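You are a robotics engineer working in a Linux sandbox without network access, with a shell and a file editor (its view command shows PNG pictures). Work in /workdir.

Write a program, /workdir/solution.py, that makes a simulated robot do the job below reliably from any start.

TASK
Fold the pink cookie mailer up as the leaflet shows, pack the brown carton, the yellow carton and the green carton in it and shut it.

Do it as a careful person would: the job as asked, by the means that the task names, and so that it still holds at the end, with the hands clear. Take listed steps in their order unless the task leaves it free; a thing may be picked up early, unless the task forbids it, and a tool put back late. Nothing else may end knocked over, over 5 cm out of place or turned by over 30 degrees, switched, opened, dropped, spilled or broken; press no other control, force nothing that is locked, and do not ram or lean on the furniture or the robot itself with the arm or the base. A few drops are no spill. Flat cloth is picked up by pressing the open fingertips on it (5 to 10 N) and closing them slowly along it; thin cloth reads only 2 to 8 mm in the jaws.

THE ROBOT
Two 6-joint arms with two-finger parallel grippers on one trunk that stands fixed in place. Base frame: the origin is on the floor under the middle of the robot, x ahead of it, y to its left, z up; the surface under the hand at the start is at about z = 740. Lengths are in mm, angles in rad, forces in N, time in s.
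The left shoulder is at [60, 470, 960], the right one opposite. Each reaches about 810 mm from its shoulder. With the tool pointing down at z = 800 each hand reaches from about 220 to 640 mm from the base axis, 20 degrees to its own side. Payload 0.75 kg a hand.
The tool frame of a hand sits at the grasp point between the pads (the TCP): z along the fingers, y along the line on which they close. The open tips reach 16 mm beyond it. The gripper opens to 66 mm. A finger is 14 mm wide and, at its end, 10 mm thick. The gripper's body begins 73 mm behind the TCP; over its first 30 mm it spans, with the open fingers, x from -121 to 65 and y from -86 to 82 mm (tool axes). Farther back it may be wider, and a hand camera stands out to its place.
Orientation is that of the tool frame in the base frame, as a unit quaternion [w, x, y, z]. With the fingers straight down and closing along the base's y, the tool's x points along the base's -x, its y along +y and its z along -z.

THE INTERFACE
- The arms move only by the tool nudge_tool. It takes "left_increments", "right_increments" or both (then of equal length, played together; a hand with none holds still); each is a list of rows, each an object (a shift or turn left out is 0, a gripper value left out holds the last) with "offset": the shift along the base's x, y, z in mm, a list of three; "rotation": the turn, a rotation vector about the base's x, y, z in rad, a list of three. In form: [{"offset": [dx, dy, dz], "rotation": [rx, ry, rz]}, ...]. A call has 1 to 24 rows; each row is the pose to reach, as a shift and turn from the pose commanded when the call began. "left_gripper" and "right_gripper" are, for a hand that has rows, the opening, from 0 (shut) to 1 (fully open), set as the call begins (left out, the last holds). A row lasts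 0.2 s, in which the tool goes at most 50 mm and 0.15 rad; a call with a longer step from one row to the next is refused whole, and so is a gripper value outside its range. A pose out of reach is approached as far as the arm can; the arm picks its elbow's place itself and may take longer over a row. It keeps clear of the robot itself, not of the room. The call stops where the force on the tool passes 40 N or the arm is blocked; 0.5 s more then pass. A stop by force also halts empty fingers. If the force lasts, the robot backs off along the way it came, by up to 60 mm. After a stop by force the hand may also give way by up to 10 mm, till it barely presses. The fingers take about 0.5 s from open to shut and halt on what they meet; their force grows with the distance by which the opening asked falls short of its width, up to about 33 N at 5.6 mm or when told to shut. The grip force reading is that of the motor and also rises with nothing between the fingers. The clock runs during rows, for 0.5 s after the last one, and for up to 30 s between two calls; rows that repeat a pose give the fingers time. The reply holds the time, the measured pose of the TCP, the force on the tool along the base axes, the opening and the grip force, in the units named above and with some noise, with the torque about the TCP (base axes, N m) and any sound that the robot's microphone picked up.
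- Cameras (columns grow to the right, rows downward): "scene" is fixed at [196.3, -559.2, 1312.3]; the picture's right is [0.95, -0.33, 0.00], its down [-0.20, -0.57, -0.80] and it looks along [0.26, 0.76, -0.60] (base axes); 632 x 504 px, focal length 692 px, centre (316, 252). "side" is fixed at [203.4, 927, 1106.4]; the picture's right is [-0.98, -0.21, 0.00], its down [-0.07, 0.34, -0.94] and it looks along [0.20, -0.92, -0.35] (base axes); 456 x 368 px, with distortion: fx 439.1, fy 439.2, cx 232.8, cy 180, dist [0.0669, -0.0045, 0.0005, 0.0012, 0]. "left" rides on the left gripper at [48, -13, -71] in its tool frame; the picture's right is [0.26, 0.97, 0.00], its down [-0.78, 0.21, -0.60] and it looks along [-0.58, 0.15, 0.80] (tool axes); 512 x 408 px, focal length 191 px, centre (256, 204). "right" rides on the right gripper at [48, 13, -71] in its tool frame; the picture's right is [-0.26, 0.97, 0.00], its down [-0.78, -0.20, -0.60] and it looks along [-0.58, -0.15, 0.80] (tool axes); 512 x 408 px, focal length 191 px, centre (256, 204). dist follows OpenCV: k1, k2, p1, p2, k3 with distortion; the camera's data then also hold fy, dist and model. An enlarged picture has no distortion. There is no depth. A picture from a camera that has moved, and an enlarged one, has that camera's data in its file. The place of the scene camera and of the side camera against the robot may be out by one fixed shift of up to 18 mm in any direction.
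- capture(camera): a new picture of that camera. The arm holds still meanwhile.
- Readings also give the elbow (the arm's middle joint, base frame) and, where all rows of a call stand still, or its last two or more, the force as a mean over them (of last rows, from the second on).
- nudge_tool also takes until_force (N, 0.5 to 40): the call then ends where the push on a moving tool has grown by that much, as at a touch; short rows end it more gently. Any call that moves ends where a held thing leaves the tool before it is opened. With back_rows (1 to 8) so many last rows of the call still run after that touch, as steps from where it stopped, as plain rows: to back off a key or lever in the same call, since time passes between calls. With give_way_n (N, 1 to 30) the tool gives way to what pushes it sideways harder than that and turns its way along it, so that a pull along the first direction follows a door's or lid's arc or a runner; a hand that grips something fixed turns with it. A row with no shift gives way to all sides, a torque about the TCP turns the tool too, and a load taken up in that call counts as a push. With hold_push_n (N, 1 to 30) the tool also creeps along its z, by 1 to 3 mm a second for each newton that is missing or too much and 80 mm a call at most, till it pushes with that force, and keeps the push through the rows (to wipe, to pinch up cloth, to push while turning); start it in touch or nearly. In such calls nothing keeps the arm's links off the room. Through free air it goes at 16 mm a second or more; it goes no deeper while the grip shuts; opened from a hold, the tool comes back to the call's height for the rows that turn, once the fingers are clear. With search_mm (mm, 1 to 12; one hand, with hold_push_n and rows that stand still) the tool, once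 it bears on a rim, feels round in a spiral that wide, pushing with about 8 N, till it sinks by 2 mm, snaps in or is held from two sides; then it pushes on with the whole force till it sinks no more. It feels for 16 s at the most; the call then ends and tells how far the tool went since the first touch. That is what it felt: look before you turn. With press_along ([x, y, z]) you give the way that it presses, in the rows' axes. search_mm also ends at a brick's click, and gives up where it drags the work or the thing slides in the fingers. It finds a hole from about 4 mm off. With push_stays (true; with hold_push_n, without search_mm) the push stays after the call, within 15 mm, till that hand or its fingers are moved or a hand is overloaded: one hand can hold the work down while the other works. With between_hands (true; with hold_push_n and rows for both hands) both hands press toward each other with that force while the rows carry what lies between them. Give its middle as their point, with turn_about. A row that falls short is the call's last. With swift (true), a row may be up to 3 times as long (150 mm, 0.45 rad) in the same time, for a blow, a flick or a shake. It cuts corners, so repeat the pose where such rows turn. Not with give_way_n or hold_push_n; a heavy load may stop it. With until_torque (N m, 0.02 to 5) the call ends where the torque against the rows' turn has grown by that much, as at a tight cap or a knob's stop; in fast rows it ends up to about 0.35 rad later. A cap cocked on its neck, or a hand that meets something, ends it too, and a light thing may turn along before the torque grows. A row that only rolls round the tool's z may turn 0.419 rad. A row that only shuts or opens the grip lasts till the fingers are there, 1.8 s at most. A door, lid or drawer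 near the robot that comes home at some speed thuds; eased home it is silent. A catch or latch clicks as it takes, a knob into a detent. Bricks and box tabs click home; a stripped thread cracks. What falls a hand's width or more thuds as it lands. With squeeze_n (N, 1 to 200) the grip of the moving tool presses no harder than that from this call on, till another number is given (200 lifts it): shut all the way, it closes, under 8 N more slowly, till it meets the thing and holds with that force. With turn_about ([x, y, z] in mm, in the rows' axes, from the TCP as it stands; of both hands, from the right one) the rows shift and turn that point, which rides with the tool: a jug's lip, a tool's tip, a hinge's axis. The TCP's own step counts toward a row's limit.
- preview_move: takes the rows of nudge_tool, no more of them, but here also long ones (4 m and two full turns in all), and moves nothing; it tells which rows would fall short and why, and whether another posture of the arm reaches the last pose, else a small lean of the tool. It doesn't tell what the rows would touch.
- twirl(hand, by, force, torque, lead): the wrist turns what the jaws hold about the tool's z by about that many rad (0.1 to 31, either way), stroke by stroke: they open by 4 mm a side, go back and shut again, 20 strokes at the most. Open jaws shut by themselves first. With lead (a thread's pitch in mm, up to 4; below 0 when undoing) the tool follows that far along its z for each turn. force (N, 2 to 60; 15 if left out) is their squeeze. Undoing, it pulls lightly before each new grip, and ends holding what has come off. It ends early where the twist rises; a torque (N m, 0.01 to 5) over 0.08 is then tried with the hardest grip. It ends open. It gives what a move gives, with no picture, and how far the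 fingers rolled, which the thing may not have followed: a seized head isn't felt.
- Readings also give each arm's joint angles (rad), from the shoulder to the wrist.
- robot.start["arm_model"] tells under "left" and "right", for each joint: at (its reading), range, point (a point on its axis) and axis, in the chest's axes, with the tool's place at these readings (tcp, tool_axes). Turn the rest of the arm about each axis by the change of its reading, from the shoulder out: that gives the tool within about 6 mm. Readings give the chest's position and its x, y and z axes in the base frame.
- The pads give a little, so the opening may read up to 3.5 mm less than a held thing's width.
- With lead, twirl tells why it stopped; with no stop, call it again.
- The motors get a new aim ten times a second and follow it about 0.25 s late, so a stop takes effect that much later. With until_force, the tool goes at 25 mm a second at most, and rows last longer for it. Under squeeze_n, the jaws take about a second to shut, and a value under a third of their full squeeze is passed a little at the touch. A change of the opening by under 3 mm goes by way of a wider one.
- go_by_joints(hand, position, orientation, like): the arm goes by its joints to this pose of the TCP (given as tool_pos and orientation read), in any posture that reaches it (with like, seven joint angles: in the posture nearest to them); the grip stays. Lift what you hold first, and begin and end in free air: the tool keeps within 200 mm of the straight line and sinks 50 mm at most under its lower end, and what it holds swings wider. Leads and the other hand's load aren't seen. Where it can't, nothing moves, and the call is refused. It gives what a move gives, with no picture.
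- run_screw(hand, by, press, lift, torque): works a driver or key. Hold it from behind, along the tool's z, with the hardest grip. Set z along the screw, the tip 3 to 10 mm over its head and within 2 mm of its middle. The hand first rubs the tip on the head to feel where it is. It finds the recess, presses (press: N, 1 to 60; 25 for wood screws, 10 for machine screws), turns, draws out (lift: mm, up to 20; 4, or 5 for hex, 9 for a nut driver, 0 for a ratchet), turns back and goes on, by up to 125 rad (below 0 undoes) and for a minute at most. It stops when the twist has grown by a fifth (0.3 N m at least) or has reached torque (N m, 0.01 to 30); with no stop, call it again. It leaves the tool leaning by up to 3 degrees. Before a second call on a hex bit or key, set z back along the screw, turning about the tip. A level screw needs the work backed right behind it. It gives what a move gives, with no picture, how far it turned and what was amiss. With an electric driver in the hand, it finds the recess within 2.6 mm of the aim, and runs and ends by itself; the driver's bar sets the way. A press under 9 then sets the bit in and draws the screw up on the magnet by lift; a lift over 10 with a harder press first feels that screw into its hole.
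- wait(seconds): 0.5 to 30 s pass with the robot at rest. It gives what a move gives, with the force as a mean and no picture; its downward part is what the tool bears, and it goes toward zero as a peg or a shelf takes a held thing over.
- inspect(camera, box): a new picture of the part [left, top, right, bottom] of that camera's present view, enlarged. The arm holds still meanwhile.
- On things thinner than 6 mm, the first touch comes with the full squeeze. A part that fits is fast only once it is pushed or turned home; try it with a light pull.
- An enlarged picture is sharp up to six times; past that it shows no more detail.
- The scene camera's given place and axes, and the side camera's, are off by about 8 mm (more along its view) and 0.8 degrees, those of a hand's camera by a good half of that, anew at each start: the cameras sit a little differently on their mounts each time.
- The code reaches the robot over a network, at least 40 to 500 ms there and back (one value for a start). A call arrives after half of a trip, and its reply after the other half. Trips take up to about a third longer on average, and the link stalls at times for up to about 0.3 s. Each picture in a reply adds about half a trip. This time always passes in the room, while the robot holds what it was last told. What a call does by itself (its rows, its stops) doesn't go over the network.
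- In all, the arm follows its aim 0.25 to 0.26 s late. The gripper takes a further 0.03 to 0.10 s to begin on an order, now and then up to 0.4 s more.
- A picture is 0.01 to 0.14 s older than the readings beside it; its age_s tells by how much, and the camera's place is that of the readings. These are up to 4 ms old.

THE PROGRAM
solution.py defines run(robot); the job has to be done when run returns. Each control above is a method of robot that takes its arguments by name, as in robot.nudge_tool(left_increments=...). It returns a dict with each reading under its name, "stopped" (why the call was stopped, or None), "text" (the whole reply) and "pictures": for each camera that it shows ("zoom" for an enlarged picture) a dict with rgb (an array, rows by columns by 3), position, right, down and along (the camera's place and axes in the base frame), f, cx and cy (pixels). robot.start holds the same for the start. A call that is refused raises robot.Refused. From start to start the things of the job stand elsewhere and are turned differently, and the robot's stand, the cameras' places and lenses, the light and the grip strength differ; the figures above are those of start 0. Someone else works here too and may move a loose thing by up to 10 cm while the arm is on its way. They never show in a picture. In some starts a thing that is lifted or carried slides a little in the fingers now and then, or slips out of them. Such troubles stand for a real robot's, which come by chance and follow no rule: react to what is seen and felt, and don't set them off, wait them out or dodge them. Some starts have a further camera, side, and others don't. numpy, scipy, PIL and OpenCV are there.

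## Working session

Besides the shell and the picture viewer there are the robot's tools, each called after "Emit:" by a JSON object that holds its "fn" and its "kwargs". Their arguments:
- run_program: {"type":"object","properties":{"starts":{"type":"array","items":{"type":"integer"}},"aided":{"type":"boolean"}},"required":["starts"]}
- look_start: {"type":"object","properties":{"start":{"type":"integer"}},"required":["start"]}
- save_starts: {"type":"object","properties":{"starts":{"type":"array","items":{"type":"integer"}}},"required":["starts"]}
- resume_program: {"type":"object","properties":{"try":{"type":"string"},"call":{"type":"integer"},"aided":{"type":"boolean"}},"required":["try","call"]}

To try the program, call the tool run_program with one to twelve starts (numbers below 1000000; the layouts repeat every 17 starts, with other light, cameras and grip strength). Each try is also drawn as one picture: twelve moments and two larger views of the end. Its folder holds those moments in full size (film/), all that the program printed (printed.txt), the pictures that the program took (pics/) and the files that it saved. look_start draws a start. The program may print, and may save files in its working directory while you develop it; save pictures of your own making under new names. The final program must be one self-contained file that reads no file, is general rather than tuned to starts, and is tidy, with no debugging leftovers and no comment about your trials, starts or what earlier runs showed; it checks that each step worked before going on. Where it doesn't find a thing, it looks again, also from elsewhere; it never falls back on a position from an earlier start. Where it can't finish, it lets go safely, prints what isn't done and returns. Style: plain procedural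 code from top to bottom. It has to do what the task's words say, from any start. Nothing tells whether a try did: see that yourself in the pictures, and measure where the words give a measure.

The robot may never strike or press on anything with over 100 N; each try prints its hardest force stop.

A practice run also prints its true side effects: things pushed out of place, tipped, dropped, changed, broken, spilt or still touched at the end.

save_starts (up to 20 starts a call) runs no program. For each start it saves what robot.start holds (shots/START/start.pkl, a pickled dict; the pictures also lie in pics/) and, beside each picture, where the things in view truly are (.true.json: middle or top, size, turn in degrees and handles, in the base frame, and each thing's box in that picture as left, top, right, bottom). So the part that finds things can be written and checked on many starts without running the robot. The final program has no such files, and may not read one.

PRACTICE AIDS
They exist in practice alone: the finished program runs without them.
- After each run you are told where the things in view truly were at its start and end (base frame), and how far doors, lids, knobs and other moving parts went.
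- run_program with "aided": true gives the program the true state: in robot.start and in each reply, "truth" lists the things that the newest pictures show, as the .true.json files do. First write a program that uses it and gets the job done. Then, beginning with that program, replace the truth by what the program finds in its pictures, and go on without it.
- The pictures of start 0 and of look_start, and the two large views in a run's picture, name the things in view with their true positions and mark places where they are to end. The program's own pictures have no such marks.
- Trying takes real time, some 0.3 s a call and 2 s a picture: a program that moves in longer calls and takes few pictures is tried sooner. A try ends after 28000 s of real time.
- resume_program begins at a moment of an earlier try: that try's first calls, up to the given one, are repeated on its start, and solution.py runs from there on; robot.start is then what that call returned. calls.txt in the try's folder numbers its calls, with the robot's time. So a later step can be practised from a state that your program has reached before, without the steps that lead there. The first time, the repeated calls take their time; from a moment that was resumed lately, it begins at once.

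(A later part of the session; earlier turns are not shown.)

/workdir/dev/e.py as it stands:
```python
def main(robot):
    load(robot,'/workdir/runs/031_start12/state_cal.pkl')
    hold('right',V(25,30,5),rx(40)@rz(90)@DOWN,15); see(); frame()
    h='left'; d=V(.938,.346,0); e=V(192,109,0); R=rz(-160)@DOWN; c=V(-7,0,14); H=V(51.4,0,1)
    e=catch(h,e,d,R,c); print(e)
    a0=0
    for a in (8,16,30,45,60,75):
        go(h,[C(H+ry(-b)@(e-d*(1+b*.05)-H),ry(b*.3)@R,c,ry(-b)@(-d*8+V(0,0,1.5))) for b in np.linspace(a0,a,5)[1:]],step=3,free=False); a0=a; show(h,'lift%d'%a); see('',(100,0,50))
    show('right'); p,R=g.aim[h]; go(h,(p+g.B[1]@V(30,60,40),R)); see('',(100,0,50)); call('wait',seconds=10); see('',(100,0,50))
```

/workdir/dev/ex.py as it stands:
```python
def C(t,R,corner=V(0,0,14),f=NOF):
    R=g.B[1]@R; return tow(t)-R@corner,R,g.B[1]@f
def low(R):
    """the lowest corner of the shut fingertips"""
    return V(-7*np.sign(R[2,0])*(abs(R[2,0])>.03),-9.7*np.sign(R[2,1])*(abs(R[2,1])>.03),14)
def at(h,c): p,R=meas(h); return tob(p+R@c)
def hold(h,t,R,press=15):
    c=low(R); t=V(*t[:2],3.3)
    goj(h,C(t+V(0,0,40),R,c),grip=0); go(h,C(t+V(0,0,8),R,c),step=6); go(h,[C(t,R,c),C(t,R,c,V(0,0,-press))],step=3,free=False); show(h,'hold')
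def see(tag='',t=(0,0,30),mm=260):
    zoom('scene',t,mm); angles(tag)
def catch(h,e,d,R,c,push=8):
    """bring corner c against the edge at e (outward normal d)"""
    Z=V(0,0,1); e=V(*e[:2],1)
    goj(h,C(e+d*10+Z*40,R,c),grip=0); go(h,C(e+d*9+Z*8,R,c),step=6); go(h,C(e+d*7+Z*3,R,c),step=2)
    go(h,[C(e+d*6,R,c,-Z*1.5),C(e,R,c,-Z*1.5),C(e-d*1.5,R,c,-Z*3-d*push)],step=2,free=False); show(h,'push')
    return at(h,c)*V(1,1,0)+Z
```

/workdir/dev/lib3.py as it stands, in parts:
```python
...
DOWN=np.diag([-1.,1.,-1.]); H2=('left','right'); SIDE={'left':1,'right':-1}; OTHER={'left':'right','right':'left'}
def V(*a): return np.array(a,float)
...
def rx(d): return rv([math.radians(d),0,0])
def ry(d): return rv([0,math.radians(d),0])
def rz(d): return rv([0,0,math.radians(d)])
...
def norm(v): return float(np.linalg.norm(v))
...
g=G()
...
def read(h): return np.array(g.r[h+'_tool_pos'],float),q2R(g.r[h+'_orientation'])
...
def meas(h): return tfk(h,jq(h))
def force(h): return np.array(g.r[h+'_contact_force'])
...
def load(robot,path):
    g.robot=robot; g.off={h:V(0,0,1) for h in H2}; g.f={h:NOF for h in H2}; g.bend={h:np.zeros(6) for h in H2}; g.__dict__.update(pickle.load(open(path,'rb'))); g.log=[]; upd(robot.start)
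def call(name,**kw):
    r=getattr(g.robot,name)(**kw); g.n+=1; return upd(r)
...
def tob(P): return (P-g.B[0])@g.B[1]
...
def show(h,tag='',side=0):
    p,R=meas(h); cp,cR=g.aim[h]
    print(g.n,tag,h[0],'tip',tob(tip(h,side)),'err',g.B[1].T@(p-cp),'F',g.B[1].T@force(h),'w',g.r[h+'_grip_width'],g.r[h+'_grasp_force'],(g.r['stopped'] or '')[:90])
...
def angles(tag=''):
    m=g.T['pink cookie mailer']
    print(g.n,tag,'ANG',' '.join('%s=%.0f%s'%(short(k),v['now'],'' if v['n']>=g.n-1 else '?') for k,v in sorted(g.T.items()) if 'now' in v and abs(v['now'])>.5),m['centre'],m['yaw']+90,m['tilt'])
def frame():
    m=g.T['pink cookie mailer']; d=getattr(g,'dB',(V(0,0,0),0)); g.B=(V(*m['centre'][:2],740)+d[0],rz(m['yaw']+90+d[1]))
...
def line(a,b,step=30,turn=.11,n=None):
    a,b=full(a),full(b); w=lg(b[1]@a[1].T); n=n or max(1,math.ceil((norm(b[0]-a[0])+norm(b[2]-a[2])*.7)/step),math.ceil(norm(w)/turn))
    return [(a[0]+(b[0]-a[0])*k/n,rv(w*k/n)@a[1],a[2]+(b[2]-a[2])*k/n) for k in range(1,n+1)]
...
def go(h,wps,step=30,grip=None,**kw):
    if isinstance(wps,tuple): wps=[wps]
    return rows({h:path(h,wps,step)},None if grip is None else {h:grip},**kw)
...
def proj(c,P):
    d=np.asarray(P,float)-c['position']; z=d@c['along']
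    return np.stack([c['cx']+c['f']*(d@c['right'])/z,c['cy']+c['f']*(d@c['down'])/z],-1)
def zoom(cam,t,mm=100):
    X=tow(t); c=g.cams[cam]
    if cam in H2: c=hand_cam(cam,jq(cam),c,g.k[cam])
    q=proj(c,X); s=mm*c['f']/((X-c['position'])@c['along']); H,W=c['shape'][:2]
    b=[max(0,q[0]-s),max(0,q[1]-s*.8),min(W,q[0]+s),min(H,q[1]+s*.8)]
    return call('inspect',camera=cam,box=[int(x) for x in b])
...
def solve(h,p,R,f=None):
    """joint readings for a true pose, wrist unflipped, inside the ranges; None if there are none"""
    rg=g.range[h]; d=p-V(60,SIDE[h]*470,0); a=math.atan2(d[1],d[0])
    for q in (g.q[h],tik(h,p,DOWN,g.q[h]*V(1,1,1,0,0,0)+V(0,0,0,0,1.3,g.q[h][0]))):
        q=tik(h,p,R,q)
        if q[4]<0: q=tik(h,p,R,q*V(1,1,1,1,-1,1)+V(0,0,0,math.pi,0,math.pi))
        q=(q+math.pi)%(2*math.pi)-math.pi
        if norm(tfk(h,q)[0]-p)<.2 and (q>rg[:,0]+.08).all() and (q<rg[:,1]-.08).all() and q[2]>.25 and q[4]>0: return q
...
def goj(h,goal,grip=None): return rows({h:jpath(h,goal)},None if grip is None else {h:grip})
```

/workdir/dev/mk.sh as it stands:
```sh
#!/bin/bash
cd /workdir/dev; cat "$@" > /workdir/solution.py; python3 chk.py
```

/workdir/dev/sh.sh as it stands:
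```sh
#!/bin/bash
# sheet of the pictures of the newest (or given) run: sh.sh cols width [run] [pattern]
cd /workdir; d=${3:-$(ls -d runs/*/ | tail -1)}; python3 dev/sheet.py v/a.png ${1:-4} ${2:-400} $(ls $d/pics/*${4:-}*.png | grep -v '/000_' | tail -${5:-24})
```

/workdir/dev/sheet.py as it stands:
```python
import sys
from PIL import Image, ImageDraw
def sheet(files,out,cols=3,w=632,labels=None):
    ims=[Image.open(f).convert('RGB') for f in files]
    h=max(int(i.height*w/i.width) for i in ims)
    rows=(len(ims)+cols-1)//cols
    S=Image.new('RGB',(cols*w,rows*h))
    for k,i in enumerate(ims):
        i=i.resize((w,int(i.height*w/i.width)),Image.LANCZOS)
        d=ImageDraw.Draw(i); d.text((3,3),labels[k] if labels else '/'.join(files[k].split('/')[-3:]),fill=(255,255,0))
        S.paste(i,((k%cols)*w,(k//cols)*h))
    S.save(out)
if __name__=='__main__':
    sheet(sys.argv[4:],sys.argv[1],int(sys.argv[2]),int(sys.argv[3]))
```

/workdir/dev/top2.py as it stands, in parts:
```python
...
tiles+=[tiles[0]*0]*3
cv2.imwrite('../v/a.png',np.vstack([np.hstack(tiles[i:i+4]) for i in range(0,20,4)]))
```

View /workdir/v/a.png

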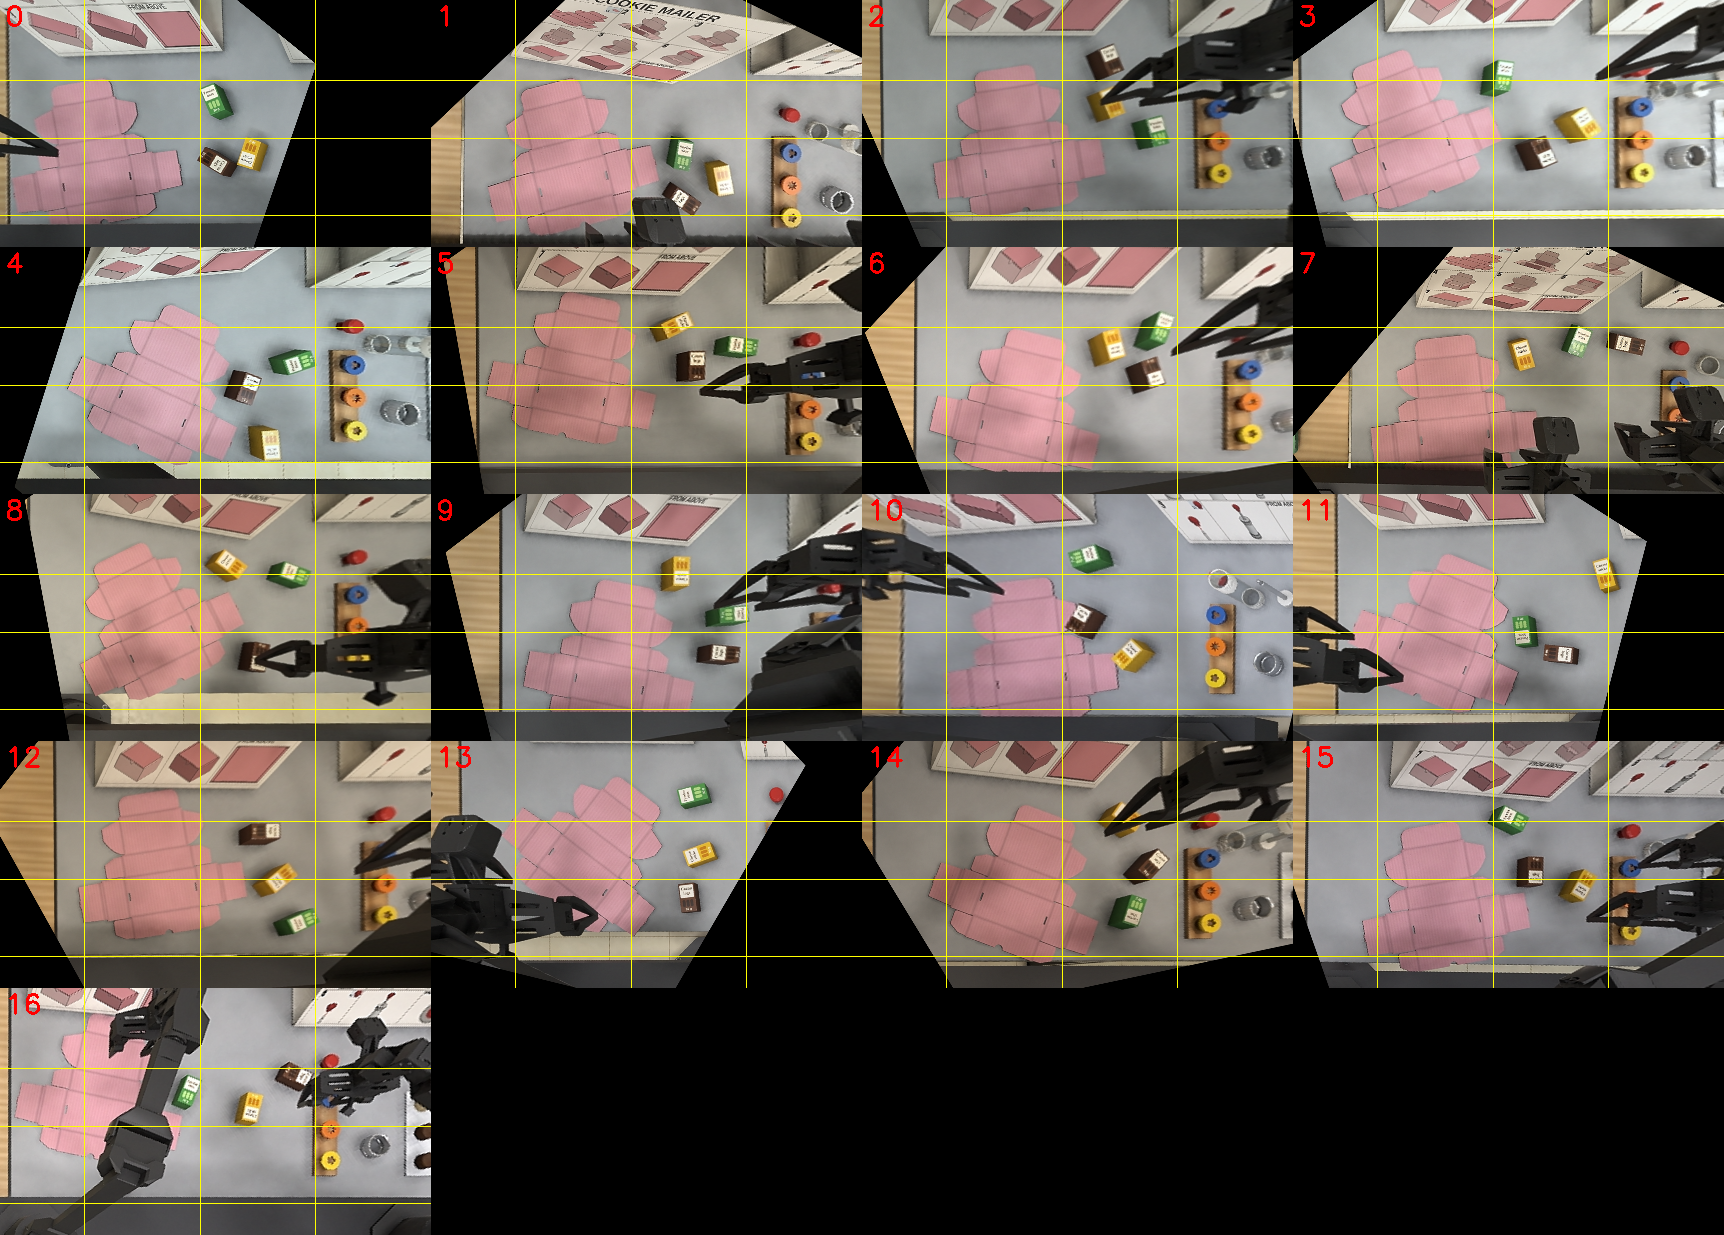

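```bash
cd /workdir/dev; sed -i "s/hold('right',V(25,30,5),rx(40)@rz(90)@DOWN,15)/hold('right',V(20,15,5),rz(-20)@rx(42)@rz(90)@DOWN,15)/" e.py; ./mk.sh lib3.py model.py vis1.py cal2.py ex.py e.py
```

```text
(no output)
```

Emit:
{"fn": "resume_program", "kwargs": {"try": "031_start12", "call": 44, "aided": true}}

```text
start 12: the program ran to its end; ended at 182 s after 24 calls; force stops 0; side effects: order box is still touched; picture: runs/037_start12/film.png
truly, at the start (base frame, mm): pink cookie mailer middle [359.0, 110.0, 741.0], turned -81.0 degrees; brown carton middle [499.0, -126.0, 754.0], turned -180.0 degrees; pink cookie mailer inside top [363.0, 111.0, 743.0], turned -81.0 degrees; yellow carton middle [381.0, -163.0, 754.0], turned 39.0 degrees; green carton middle [273.0, -218.0, 754.0], turned 24.0 degrees; orange star disc middle [368.0, -436.0, 760.0], turned -90.0 degrees; blue clover disc middle [448.0, -436.0, 760.0], turned -90.0 degrees; pink cookie mailer right inner wall middle [386.0, -74.0, 741.0], turned to -0.0 degrees (shut 90.0, open 0.0); wooden disc rest middle [368.0, -436.0, 749.0], turned -90.0 degrees; yellow flower disc middle [288.0, -436.0, 760.0], turned -90.0 degrees; pink cookie mailer right wall top middle [382.0, -43.0, 741.0], turned to -0.0 degrees (shut 90.0, open 0.0); pink cookie mailer front wall middle [279.0, 99.0, 741.0], turned to 0.0 degrees (shut 90.0, open 0.0); red press knob middle [543.0, -436.0, 754.0], turned -90.0 degrees; pink cookie mailer left front ear middle [264.0, 210.0, 741.0], turned to -0.0 degrees (shut 90.0, open 0.0); pink cookie mailer right outer wall middle [377.0, -11.0, 741.0], turned to -0.0 degrees (shut 90.0, open 0.0); pink cookie mailer right front ear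 middle [297.0, -12.0, 741.0], turned to -0.0 degrees (shut 90.0, open 0.0)
truly, at the end (base frame, mm): pink cookie mailer middle [358.0, 109.0, 741.0], turned -81.0 degrees; brown carton middle [499.0, -126.0, 754.0], turned -180.0 degrees; pink cookie mailer inside top [362.0, 110.0, 743.0], turned -81.0 degrees; yellow carton middle [381.0, -163.0, 754.0], turned 39.0 degrees; green carton middle [273.0, -218.0, 754.0], turned 24.0 degrees; pink cookie mailer back wall middle [438.0, 121.0, 741.0], turned to 0.0 degrees (shut 90.0, open 0.0); pink cookie mailer front wall middle [279.0, 97.0, 741.0], turned to 0.0 degrees (shut 90.0, open 0.0); pink cookie mailer left outer wall middle [340.0, 230.0, 742.0], turned to 0.0 degrees (shut 90.0, open 0.0); pink cookie mailer left back ear middle [419.0, 232.0, 742.0], turned to 0.0 degrees (shut 90.0, open 0.0); pink cookie mailer right outer wall middle [376.0, -12.0, 741.0], turned to 0.0 degrees (shut 90.0, open 0.0); pink cookie mailer right back ear middle [453.0, 10.0, 741.0], turned to 0.0 degrees (shut 90.0, open 0.0); pink cookie mailer lid middle [516.0, 133.0, 742.0], turned to 0.2 degrees (shut 90.0, open 0.0); pink cookie mailer left front ear middle [263.0, 208.0, 742.0], turned to 0.0 degrees (shut 90.0, open 0.0); pink cookie mailer left wall top middle [335.0, 262.0, 742.0], turned to -0.0 degrees (shut 90.0, open 0.0); pink cookie mailer right front ear middle [297.0, -14.0, 742.0], turned to 0.0 degrees (shut 90.0, open 0.0); pink cookie mailer right wall top middle [381.0, -44.0, 742.0], turned to -0.0 degrees (shut 90.0, open 0.0)
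truly, parts that move: pink cookie mailer right inner wall turns from 90 (shut) to 0 (open) degrees: -0 at the start, -0 to -0 on the way, -0 at the end; pink cookie mailer right wall top turns from 90 (shut) to 0 (open) degrees: -0 at the start, -0 to -0 on the way, -0 at the end; pink cookie mailer front wall turns from 90 (shut) to 0 (open) degrees: 0 at the start, 0 to 0 on the way, 0 at the end; pink cookie mailer left front ear turns from 90 (shut) to 0 (open) degrees: -0 at the start, -0 to -0 on the way, 0 at the end; pink cookie mailer right outer wall turns from 90 (shut) to 0 (open) degrees: -0 at the start, -0 to -0 on the way, 0 at the end; pink cookie mailer right front ear turns from 90 (shut) to 0 (open) degrees: -0 at the start, -0 to -0 on the way, 0 at the end; pink cookie mailer left inner wall turns from 90 (shut) to 0 (open) degrees: -0 at the start, -0 to -0 on the way, -0 at the end; pink cookie mailer left wall top turns from 90 (shut) to 0 (open) degrees: -0 at the start, -0 to -0 on the way, -0 at the end
47 hold r tip [20.5 20.4  8.2] err [-1.2  0.5  0.2] F [ 5.7  7.4 16.7] w 0.1 26.0 
48  ANG  [359.0, 110.0, 741.0] 9.0 0
52 push l tip [198.  111.4   1.1] err [0.8 0.4 0.1] F [16.2  0.   9.4] w 0.1 25.8 
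[191.4 109.    1. ]
53 lift8 l tip [184.7  99.4  18.4] err [-10.4 -11.5  -1.7] F [-1.   0.5 -2.7] w 0.1 25.6 
54  ANG llw=1 [358.0, 109.0, 741.0] 9.0 0
55 lift16 l tip [180.2  99.8  37.4] err [-10.5 -11.   -1.2] F [-0.8 -0.2 -2.7] w 0.1 25.8 
56  ANG llw=1 [358.0, 109.0, 741.0] 9.0 0
57 lift30 l tip [166.8 100.   64.9] err [-10.  -10.6  -4. ] F [-1.5  0.8 -2.2] w 0.1 25.5 
58  ANG llw=1 [358.0, 109.0, 741.0] 9.0 0
59 lift45 l tip [144.3 100.3  90.6] err [-10.  -10.1  -5.7] F [ 6.3 -4.8 -1.8] w 0.1 25.7 
60  ANG llw=1 [358.0, 109.0, 741.0] 9.0 0
61 lift60 l tip [117.5 102.4 111.9] err [-8.  -7.8 -5.2] F [ 6.7 -4.4 -1.1] w 0.1 25.8 
62  ANG llw=1 [358.0, 109.0, 741.0] 9.0 0
63 lift75 l tip [ 86.4 104.6 124.2] err [-6.  -5.3 -5.3] F [ 4.2 -2.3 -2. ] w 0.1 26.0 
64  ANG llw=1 [358.0, 109.0, 741.0] 9.0 0
64  r tip [20.5 19.2  8.1] err [-1.2 -0.7  0.1] F [ 1.8  2.3 16.5] w 0.1 25.7 
66  ANG llw=1? [358.0, 109.0, 741.0] 9.0 0
68  ANG llw=1? [358.0, 109.0, 741.0] 9.0 0
```

```bash
cd /workdir/dev; cat > e.py <<'E'
def main(robot):
    load(robot,'/workdir/runs/031_start12/state_cal.pkl')
    hold('right',V(20,15,5),rz(-20)@rx(42)@rz(90)@DOWN,15); see(); frame()
    h='left'; d=V(.938,.346,0); e=V(192,109,1); R=rz(-160)@DOWN; c=V(-7,0,14); H=V(51.4,0,1); Z=V(0,0,1)
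    goj(h,C(e+d*14+Z*40,R,c),grip=0); go(h,C(e+d*14+Z*8,R,c),step=6); go(h,C(e+d*12+Z*2,R,c),step=2)
    for k in (9,6,3,0,-3,-6):
        go(h,C(e+d*k,R,c),step=2,free=False); print(k,at(h,c),g.B[1].T@force(h))
    call('inspect',camera=h,box=[170,120,345,260])
    e=at(h,c)*V(1,1,0)+Z
    for z in (0,1,2,3,4,6,9,14):
        go(h,C(e+Z*z,R,c,-d*8),step=2,free=False); print(z,at(h,c),g.B[1].T@force(h)); call('inspect',camera=h,box=[170,120,345,260]); angles()
E
./mk.sh lib3.py model.py vis1.py cal2.py ex.py e.py
```

```text
(no output)
```

Emit:
{"fn": "resume_program", "kwargs": {"try": "031_start12", "call": 44, "aided": true}}

```text
start 12: the program ran to its end; ended at 166 s after 30 calls; force stops 0; side effects: order box is still touched; picture: runs/038_start12/film.png
truly, at the start (base frame, mm): pink cookie mailer middle [359.0, 110.0, 741.0], turned -81.0 degrees; brown carton middle [499.0, -126.0, 754.0], turned -180.0 degrees; pink cookie mailer inside top [363.0, 111.0, 743.0], turned -81.0 degrees; yellow carton middle [381.0, -163.0, 754.0], turned 39.0 degrees; green carton middle [273.0, -218.0, 754.0], turned 24.0 degrees; orange star disc middle [368.0, -436.0, 760.0], turned -90.0 degrees; blue clover disc middle [448.0, -436.0, 760.0], turned -90.0 degrees; pink cookie mailer right inner wall middle [386.0, -74.0, 741.0], turned to -0.0 degrees (shut 90.0, open 0.0); wooden disc rest middle [368.0, -436.0, 749.0], turned -90.0 degrees; yellow flower disc middle [288.0, -436.0, 760.0], turned -90.0 degrees; pink cookie mailer right wall top middle [382.0, -43.0, 741.0], turned to -0.0 degrees (shut 90.0, open 0.0); pink cookie mailer front wall middle [279.0, 99.0, 741.0], turned to 0.0 degrees (shut 90.0, open 0.0);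 red press knob middle [543.0, -436.0, 754.0], turned -90.0 degrees; pink cookie mailer left front ear middle [264.0, 210.0, 741.0], turned to -0.0 degrees (shut 90.0, open 0.0); pink cookie mailer right outer wall middle [377.0, -11.0, 741.0], turned to -0.0 degrees (shut 90.0, open 0.0); pink cookie mailer right front ear middle [297.0, -12.0, 741.0], turned to -0.0 degrees (shut 90.0, open 0.0)
truly, at the end (base frame, mm): pink cookie mailer middle [358.0, 108.0, 741.0], turned -81.0 degrees; brown carton middle [499.0, -126.0, 754.0], turned -180.0 degrees; pink cookie mailer inside top [362.0, 109.0, 743.0], turned -81.0 degrees; yellow carton middle [381.0, -163.0, 754.0], turned 39.0 degrees; green carton middle [273.0, -218.0, 754.0], turned 24.0 degrees; pink cookie mailer left lid wing middle [500.0, 234.0, 742.0], turned to -0.0 degrees (shut 90.0, open 0.0); pink cookie mailer back wall middle [438.0, 120.0, 741.0], turned to 0.0 degrees (shut 90.0, open 0.0); pink cookie mailer front wall middle [278.0, 96.0, 741.0], turned to 0.0 degrees (shut 90.0, open 0.0); pink cookie mailer lid middle [515.0, 132.0, 742.0], turned to -0.0 degrees (shut 90.0, open 0.0); pink cookie mailer tuck flap middle [590.0, 143.0, 742.0], turned to 0.0 degrees (shut 90.0, open 0.0); pink cookie mailer left back ear middle [419.0, 231.0, 742.0], turned to 0.0 degrees (shut 90.0, open 0.0); pink cookie mailer left outer wall middle [340.0, 229.0, 741.0], turned to 0.0 degrees (shut 90.0, open 0.0); pink cookie mailer right outer wall middle [376.0, -13.0, 741.0], turned to 0.0 degrees (shut 90.0, open 0.0); pink cookie mailer right back ear middle [453.0, 9.0, 742.0], turned to 0.0 degrees (shut 90.0, open 0.0); pink cookie mailer left front ear middle [263.0, 208.0, 742.0],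 turned to 0.0 degrees (shut 90.0, open 0.0); pink cookie mailer left wall top middle [335.0, 261.0, 742.0], turned to -0.0 degrees (shut 90.0, open 0.0)
truly, parts that move: pink cookie mailer right inner wall turns from 90 (shut) to 0 (open) degrees: -0 at the start, -0 to -0 on the way, -0 at the end; pink cookie mailer right wall top turns from 90 (shut) to 0 (open) degrees: -0 at the start, -0 to -0 on the way, -0 at the end; pink cookie mailer front wall turns from 90 (shut) to 0 (open) degrees: 0 at the start, 0 to 0 on the way, 0 at the end; pink cookie mailer left front ear turns from 90 (shut) to 0 (open) degrees: -0 at the start, -0 to -0 on the way, 0 at the end; pink cookie mailer right outer wall turns from 90 (shut) to 0 (open) degrees: -0 at the start, -0 to -0 on the way, 0 at the end; pink cookie mailer right front ear turns from 90 (shut) to 0 (open) degrees: -0 at the start, -0 to -0 on the way, 0 at the end; pink cookie mailer left inner wall turns from 90 (shut) to 0 (open) degrees: -0 at the start, -0 to -0 on the way, -0 at the end; pink cookie mailer left wall top turns from 90 (shut) to 0 (open) degrees: -0 at the start, -0 to -0 on the way, -0 at the end
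47 hold r tip [21.2 20.1  7.9] err [-0.6  0.2 -0.1] F [ 7.9  9.2 15.4] w 0.1 26.0 
48  ANG  [358.0, 110.0, 741.0] 9.0 0
9 [200.4 112.    1.5] [ 4.6 -3.4 -0.9]
6 [198.  111.6   1.2] [ 5.9 -4.1 -1.6]
3 [195.8 109.1   1.3] [ 6.3 -3.6 -2.3]
0 [192.6 109.3   1.1] [ 6.5 -4.1 -1.9]
-3 [191.3 108.8   1.4] [ 7.7 -4.4 -2.8]
-6 [191.2 109.3   2.7] [ 8.2 -3.2 -2.5]
0 [188.5 104.7   3.3] [-0.   5.9  6. ]
60  ANG  [358.0, 108.0, 741.0] 9.0 0
1 [181.1  96.1   3.6] [0.5 0.2 0.1]
62  ANG  [358.0, 108.0, 741.0] 9.0 0
2 [180.9  95.7   4.2] [ 5.9 -4.8 -2.3]
64  ANG  [358.0, 108.0, 741.0] 9.0 0
3 [181.1  95.7   5.2] [ 6.8 -3.9 -2.2]
66  ANG  [358.0, 108.0, 741.0] 9.0 0
4 [181.1  95.7   5.2] [ 5.  -4.3 -2.4]
68  ANG  [358.0, 108.0, 741.0] 9.0 0
6 [181.2  95.6   6.8] [ 4.7 -2.5 -2.7]
70  ANG  [358.0, 108.0, 741.0] 9.0 0
9 [181.2  94.9   9.5] [ 3.9 -2.6 -2.4]
72  ANG  [358.0, 108.0, 741.0] 9.0 0
14 [180.8  95.2  13.3] [ 2.8 -1.5 -1.8]
74  ANG  [358.0, 108.0, 741.0] 9.0 0
```

```bash
cd /workdir; dev/sh.sh 3 420 "" zoom 9
```

```text
(no output)
```

View /workdir/v/a.png

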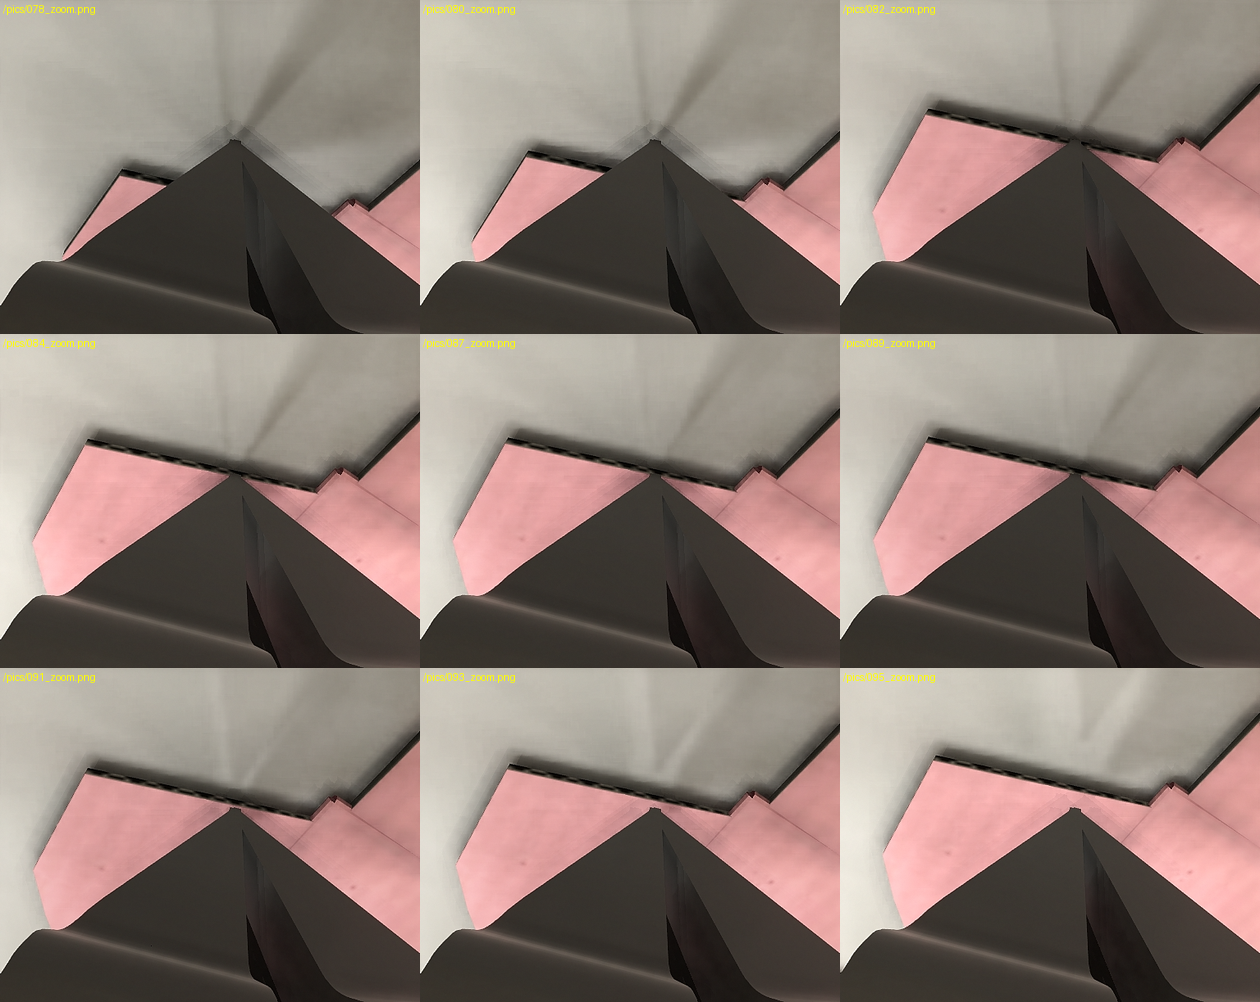

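```bash
cd /workdir/dev; python3 - <<'E'
s=open('ex.py').read()
s=s.replace("def catch(h,e,d,R,c,push=8):","def catch(h,e,d,R,c,push=8,w=0,z=1):").replace("e=V(*e[:2],1)\n    goj(h,C(e+d*10+Z*40,R,c),grip=0)","e=V(*e[:2],z)\n    goj(h,C(e+d*10+Z*40,R,c),grip=w)").replace("return at(h,c)*V(1,1,0)+Z","return at(h,c)*V(1,1,0)+Z*z")
open('ex.py','w').write(s)
E
cat > e.py <<'E'
def main(robot):
    load(robot,'/workdir/runs/031_start12/state_cal.pkl')
    hold('right',V(20,-25,5),rz(-10)@rx(42)@rz(90)@DOWN,20); see(); frame()
    h='left'; d=V(-1,0,0); e=V(-108.8,-25,0); R=ry(-3)@rz(90)@DOWN; H=V(-51.4,0,1.5)
    if solve(h,*C(e,R)) is None: R=ry(-3)@rz(-90)@DOWN
    c=V(0,33*np.sign(-R[0,1]),14); print(c)
    e=catch(h,e,d,R,c,10,66,1.5); print(e,at(h,c))
    a0=0
    for a in (3,6,10,15,22,30,45,60,75,90):
        go(h,[C(H+ry(b)@(e-H),R,c,ry(b)@(-d*10+V(0,0,min(4,.5+b*.15)))) for b in np.linspace(a0,a,4)[1:]],step=2,free=False); a0=a
        r=(at(h,c)-H); print(a,at(h,c),'at %.1f r %.1f'%(math.degrees(math.atan2(r[2],-r[0])),norm(r[::2])),g.B[1].T@force(h)); see('',(-60,0,30),150)
        if a>=10 and g.T['front wall']['now']<a-8: break
    show('right'); p,R=g.aim[h]; go(h,(p+g.B[1]@V(-25,0,0),R),step=5); go(h,(p+g.B[1]@V(-25,0,60),R)); see('',(-60,0,30),150); call('wait',seconds=10); see('',(-60,0,30),150)
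E
./mk.sh lib3.py model.py vis1.py cal2.py ex.py e.py
```

```text
(no output)
```

Emit:
{"fn": "resume_program", "kwargs": {"try": "031_start12", "call": 44, "aided": true}}

```text
start 12: the program ran to its end; ended at 139 s after 6 calls; force stops 1, the hardest at 40 N; side effects: none; picture: runs/039_start12/film.png
truly, at the start (base frame, mm): pink cookie mailer middle [359.0, 110.0, 741.0], turned -81.0 degrees; brown carton middle [499.0, -126.0, 754.0], turned -180.0 degrees; pink cookie mailer inside top [363.0, 111.0, 743.0], turned -81.0 degrees; yellow carton middle [381.0, -163.0, 754.0], turned 39.0 degrees; green carton middle [273.0, -218.0, 754.0], turned 24.0 degrees; orange star disc middle [368.0, -436.0, 760.0], turned -90.0 degrees; blue clover disc middle [448.0, -436.0, 760.0], turned -90.0 degrees; pink cookie mailer right inner wall middle [386.0, -74.0, 741.0], turned to -0.0 degrees (shut 90.0, open 0.0); wooden disc rest middle [368.0, -436.0, 749.0], turned -90.0 degrees; yellow flower disc middle [288.0, -436.0, 760.0], turned -90.0 degrees; pink cookie mailer right wall top middle [382.0, -43.0, 741.0], turned to -0.0 degrees (shut 90.0, open 0.0); pink cookie mailer front wall middle [279.0, 99.0, 741.0], turned to 0.0 degrees (shut 90.0, open 0.0); red press knob middle [543.0, -436.0, 754.0], turned -90.0 degrees; pink cookie mailer left front ear middle [264.0, 210.0, 741.0], turned to -0.0 degrees (shut 90.0, open 0.0); pink cookie mailer right outer wall middle [377.0, -11.0, 741.0], turned to -0.0 degrees (shut 90.0, open 0.0); pink cookie mailer right front ear middle [297.0, -12.0, 741.0], turned to -0.0 degrees (shut 90.0, open 0.0)
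truly, at the end (base frame, mm): pink cookie mailer middle [359.0, 108.0, 741.0], turned -81.0 degrees; brown carton middle [499.0, -126.0, 754.0], turned -180.0 degrees; pink cookie mailer inside top [363.0, 109.0, 743.0], turned -81.0 degrees; yellow carton middle [381.0, -163.0, 754.0], turned 39.0 degrees; green carton middle [273.0, -218.0, 754.0], turned 24.0 degrees; pink cookie mailer front wall middle [279.0, 96.0, 742.0], turned to 0.1 degrees (shut 90.0, open 0.0); pink cookie mailer back wall middle [439.0, 120.0, 742.0], turned to 0.0 degrees (shut 90.0, open 0.0); pink cookie mailer right outer wall middle [377.0, -13.0, 742.0], turned to 0.1 degrees (shut 90.0, open 0.0); pink cookie mailer right back ear middle [454.0, 9.0, 742.0], turned to 0.0 degrees (shut 90.0, open 0.0); pink cookie mailer right wall top middle [382.0, -45.0, 742.0], turned to -0.0 degrees (shut 90.0, open 0.0); pink cookie mailer right front ear middle [297.0, -15.0, 742.0], turned to 0.0 degrees (shut 90.0, open 0.0); pink cookie mailer left front ear middle [264.0, 208.0, 742.0], turned to 0.1 degrees (shut 90.0, open 0.0); pink cookie mailer lid middle [516.0, 132.0, 742.0], turned to -0.0 degrees (shut 90.0, open 0.0); pink cookie mailer left outer wall middle [341.0, 229.0, 742.0], turned to 0.0 degrees (shut 90.0, open 0.0); pink cookie mailer right lid wing middle [532.0, 30.0, 742.0], turned to 0.0 degrees (shut 90.0, open 0.0); pink cookie mailer right inner wall middle [387.0, -76.0, 742.0], turned to -0.0 degrees (shut 90.0, open 0.0)
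truly, parts that move: pink cookie mailer right inner wall turns from 90 (shut) to 0 (open) degrees: -0 at the start, -0 to -0 on the way, -0 at the end; pink cookie mailer right wall top turns from 90 (shut) to 0 (open) degrees: -0 at the start, -0 to -0 on the way, -0 at the end; pink cookie mailer front wall turns from 90 (shut) to 0 (open) degrees: 0 at the start, 0 to 0.1 on the way, 0.1 at the end; pink cookie mailer left front ear turns from 90 (shut) to 0 (open) degrees: -0 at the start, -0 to 0.1 on the way, 0.1 at the end; pink cookie mailer right outer wall turns from 90 (shut) to 0 (open) degrees: -0 at the start, -0 to 0.1 on the way, 0.1 at the end; pink cookie mailer right front ear turns from 90 (shut) to 0 (open) degrees: -0 at the start, -0 to -0 on the way, 0 at the end; pink cookie mailer left inner wall turns from 90 (shut) to 0 (open) degrees: -0 at the start, -0 to -0 on the way, -0 at the end; pink cookie mailer left wall top turns from 90 (shut) to 0 (open) degrees: -0 at the start, -0 to -0 on the way, -0 at the end
47 hold r tip [ 22.2 -21.6   6.7] err [ 1.3 -1.7 -1.3] F [ 4.3  4.8 20. ] w 0.1 26.0 
48  ANG  [358.0, 110.0, 741.0] 9.0 0
[  0. -33.  14.]
   > stopped in row 11 (right hand): the force on the tool passed its limit at 40 N (the readings are from after the stop) (hand on the other arm); the commanded pose is now the measured one
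ABORT stopped in row 11 (right hand): the force on the tool passed its limit at 40 N (the readings are from after the stop) (hand on the other arm); the commanded pose is now the measured one
49  l tip [-65.6  -7.3  48.6] err [0. 0. 0.] F [ 1.5 -3.9 -2.8] w 65.7 0.1 stopped in row 11 (right hand): the force on the tool passed its limit at 40 N (the readin
49  r tip [ 24.5 -24.1   8.6] err [0. 0. 0.] F [-0.7 -1.7  1. ] w 0.1 0.0 stopped in row 11 (right hand): the force on the tool passed its limit at 40 N (the readin
50 abort ANG  [359.0, 108.0, 741.0] 9.0 0
```

```bash
cd /workdir/dev; cat > e.py <<'E'
def main(robot):
    load(robot,'/workdir/runs/031_start12/state_cal.pkl'); h='left'; c=g.cams['scene']; out=[]
    print(c['position'])
    mid=V(400,140,960); a=mid-c['position']; a/=norm(a)
    for i,name in enumerate('xyXY'):
        z=V(0,0,-1); z=z-a*(z@a); z/=norm(z); b=np.cross(z,a)
        R={'x':np.c_[a,b,z],'y':np.c_[-b,a,z],'X':np.c_[-a,-b,z],'Y':np.c_[b,-a,z]}[name]
        goal=(mid+z*80,R)
        if solve(h,*goal) is None: print('no',name); continue
        goj(h,goal,grip=66 if i>1 else 0); r=zoom('scene',tob(mid),170); out.append((name,meas(h),r['pictures']['zoom']))
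    pickle.dump(out,open('hand.pkl','wb'))
E
./mk.sh lib3.py model.py vis1.py cal2.py ex.py e.py
```

```text
(no output)
```

Emit:
{"fn": "resume_program", "kwargs": {"try": "031_start12", "call": 44}}

```text
start 12: the program ran to its end; ended at 140 s after 6 calls; force stops 0; side effects: none; picture: runs/040_start12/film.png
truly, at the start (base frame, mm): pink cookie mailer middle [359.0, 110.0, 741.0], turned -81.0 degrees; brown carton middle [499.0, -126.0, 754.0], turned -180.0 degrees; pink cookie mailer inside top [363.0, 111.0, 743.0], turned -81.0 degrees; yellow carton middle [381.0, -163.0, 754.0], turned 39.0 degrees; green carton middle [273.0, -218.0, 754.0], turned 24.0 degrees; orange star disc middle [368.0, -436.0, 760.0], turned -90.0 degrees; blue clover disc middle [448.0, -436.0, 760.0], turned -90.0 degrees; pink cookie mailer right inner wall middle [386.0, -74.0, 741.0], turned to -0.0 degrees (shut 90.0, open 0.0); wooden disc rest middle [368.0, -436.0, 749.0], turned -90.0 degrees; yellow flower disc middle [288.0, -436.0, 760.0], turned -90.0 degrees; pink cookie mailer right wall top middle [382.0, -43.0, 741.0], turned to -0.0 degrees (shut 90.0, open 0.0); pink cookie mailer front wall middle [279.0, 99.0, 741.0], turned to 0.0 degrees (shut 90.0, open 0.0); red press knob middle [543.0, -436.0, 754.0], turned -90.0 degrees; pink cookie mailer left front ear middle [264.0, 210.0, 741.0], turned to -0.0 degrees (shut 90.0, open 0.0); pink cookie mailer right outer wall middle [377.0, -11.0, 741.0], turned to -0.0 degrees (shut 90.0, open 0.0); pink cookie mailer right front ear middle [297.0, -12.0, 741.0], turned to -0.0 degrees (shut 90.0, open 0.0)
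truly, at the end (base frame, mm): pink cookie mailer middle [359.0, 110.0, 741.0], turned -81.0 degrees; brown carton middle [499.0, -126.0, 754.0], turned -180.0 degrees; pink cookie mailer inside top [363.0, 111.0, 743.0], turned -81.0 degrees; yellow carton middle [381.0, -163.0, 754.0], turned 39.0 degrees; green carton middle [273.0, -218.0, 754.0], turned 24.0 degrees; pink cookie mailer left outer wall middle [340.0, 232.0, 741.0], turned to -0.0 degrees (shut 90.0, open 0.0); pink cookie mailer left back ear middle [420.0, 233.0, 741.0], turned to 0.0 degrees (shut 90.0, open 0.0); pink cookie mailer left wall top middle [336.0, 264.0, 741.0], turned to -0.0 degrees (shut 90.0, open 0.0); pink cookie mailer back wall middle [438.0, 122.0, 741.0], turned to -0.0 degrees (shut 90.0, open 0.0); pink cookie mailer left front ear middle [264.0, 210.0, 741.0], turned to -0.0 degrees (shut 90.0, open 0.0); pink cookie mailer left inner wall middle [331.0, 295.0, 741.0], turned to -0.0 degrees (shut 90.0, open 0.0); pink cookie mailer front wall middle [279.0, 99.0, 741.0], turned to 0.0 degrees (shut 90.0, open 0.0); pink cookie mailer left lid wing middle [501.0, 236.0, 741.0], turned to 0.0 degrees (shut 90.0, open 0.0); pink cookie mailer lid middle [516.0, 134.0, 741.0], turned to -0.0 degrees (shut 90.0, open 0.0); pink cookie mailer right back ear middle [454.0, 11.0, 741.0], turned to 0.0 degrees (shut 90.0, open 0.0); pink cookie mailer right outer wall middle [377.0, -11.0, 741.0], turned to -0.0 degrees (shut 90.0, open 0.0)
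truly, parts that move: pink cookie mailer right inner wall turns from 90 (shut) to 0 (open) degrees: -0 at the start, -0 to -0 on the way, -0 at the end; pink cookie mailer right wall top turns from 90 (shut) to 0 (open) degrees: -0 at the start, -0 to -0 on the way, -0 at the end; pink cookie mailer front wall turns from 90 (shut) to 0 (open) degrees: 0 at the start, 0 to 0 on the way, 0 at the end; pink cookie mailer left front ear turns from 90 (shut) to 0 (open) degrees: -0 at the start, -0 to -0 on the way, -0 at the end; pink cookie mailer right outer wall turns from 90 (shut) to 0 (open) degrees: -0 at the start, -0 to -0 on the way, -0 at the end; pink cookie mailer right front ear turns from 90 (shut) to 0 (open) degrees: -0 at the start, -0 to -0 on the way, -0 at the end; pink cookie mailer left inner wall turns from 90 (shut) to 0 (open) degrees: -0 at the start, -0 to -0 on the way, -0 at the end; pink cookie mailer left wall top turns from 90 (shut) to 0 (open) degrees: -0 at the start, -0 to -0 on the way, -0 at the end
[ 105.8  685.8 1377.4]
no x
```

```bash
cd /workdir/dev; cat > an14.py <<'E'
import glob
exec(open('lib3.py').read())
out=pickle.load(open(sorted(glob.glob('../runs/*/hand.pkl'))[-1],'rb')); T=[]
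for name,(p,R),c in out:
    c={k:np.array(v) for k,v in c.items()}; k=2.2
    a,z=np.meshgrid(np.arange(-150,150,1/k),np.arange(-240,40,1/k)); ax=1 if name in 'xX' else 0
    X=p+a[...,None]*R[:,ax]+z[...,None]*R[:,2]; q=proj(c,X).astype(np.float32); im=cv2.remap(c['rgb'],q[...,0],q[...,1],cv2.INTER_LINEAR)[...,::-1]
    im=(255*(im/255.)**.55).astype(np.uint8)
    for v in range(-150,151,50): cv2.line(im,(int((v+150)*k),0),(int((v+150)*k),999),(0,255,255),1); cv2.putText(im,str(v),(int((v+150)*k),12),0,.45,(0,0,255))
    for v in range(-200,1,50): cv2.line(im,(0,int((v+240)*k)),(999,int((v+240)*k)),(0,255,255),1); cv2.putText(im,str(v),(0,int((v+240)*k)),0,.45,(0,0,255))
    cv2.putText(im,'view along '+name,(20,590),0,.8,(255,0,0),2); T.append(im)
T+=[T[0]*0]*(4-len(T)); cv2.imwrite('../v/a.png',np.vstack([np.hstack(T[:2]),np.hstack(T[2:])]))
E
python3 an14.py
```

```text
(no output)
```

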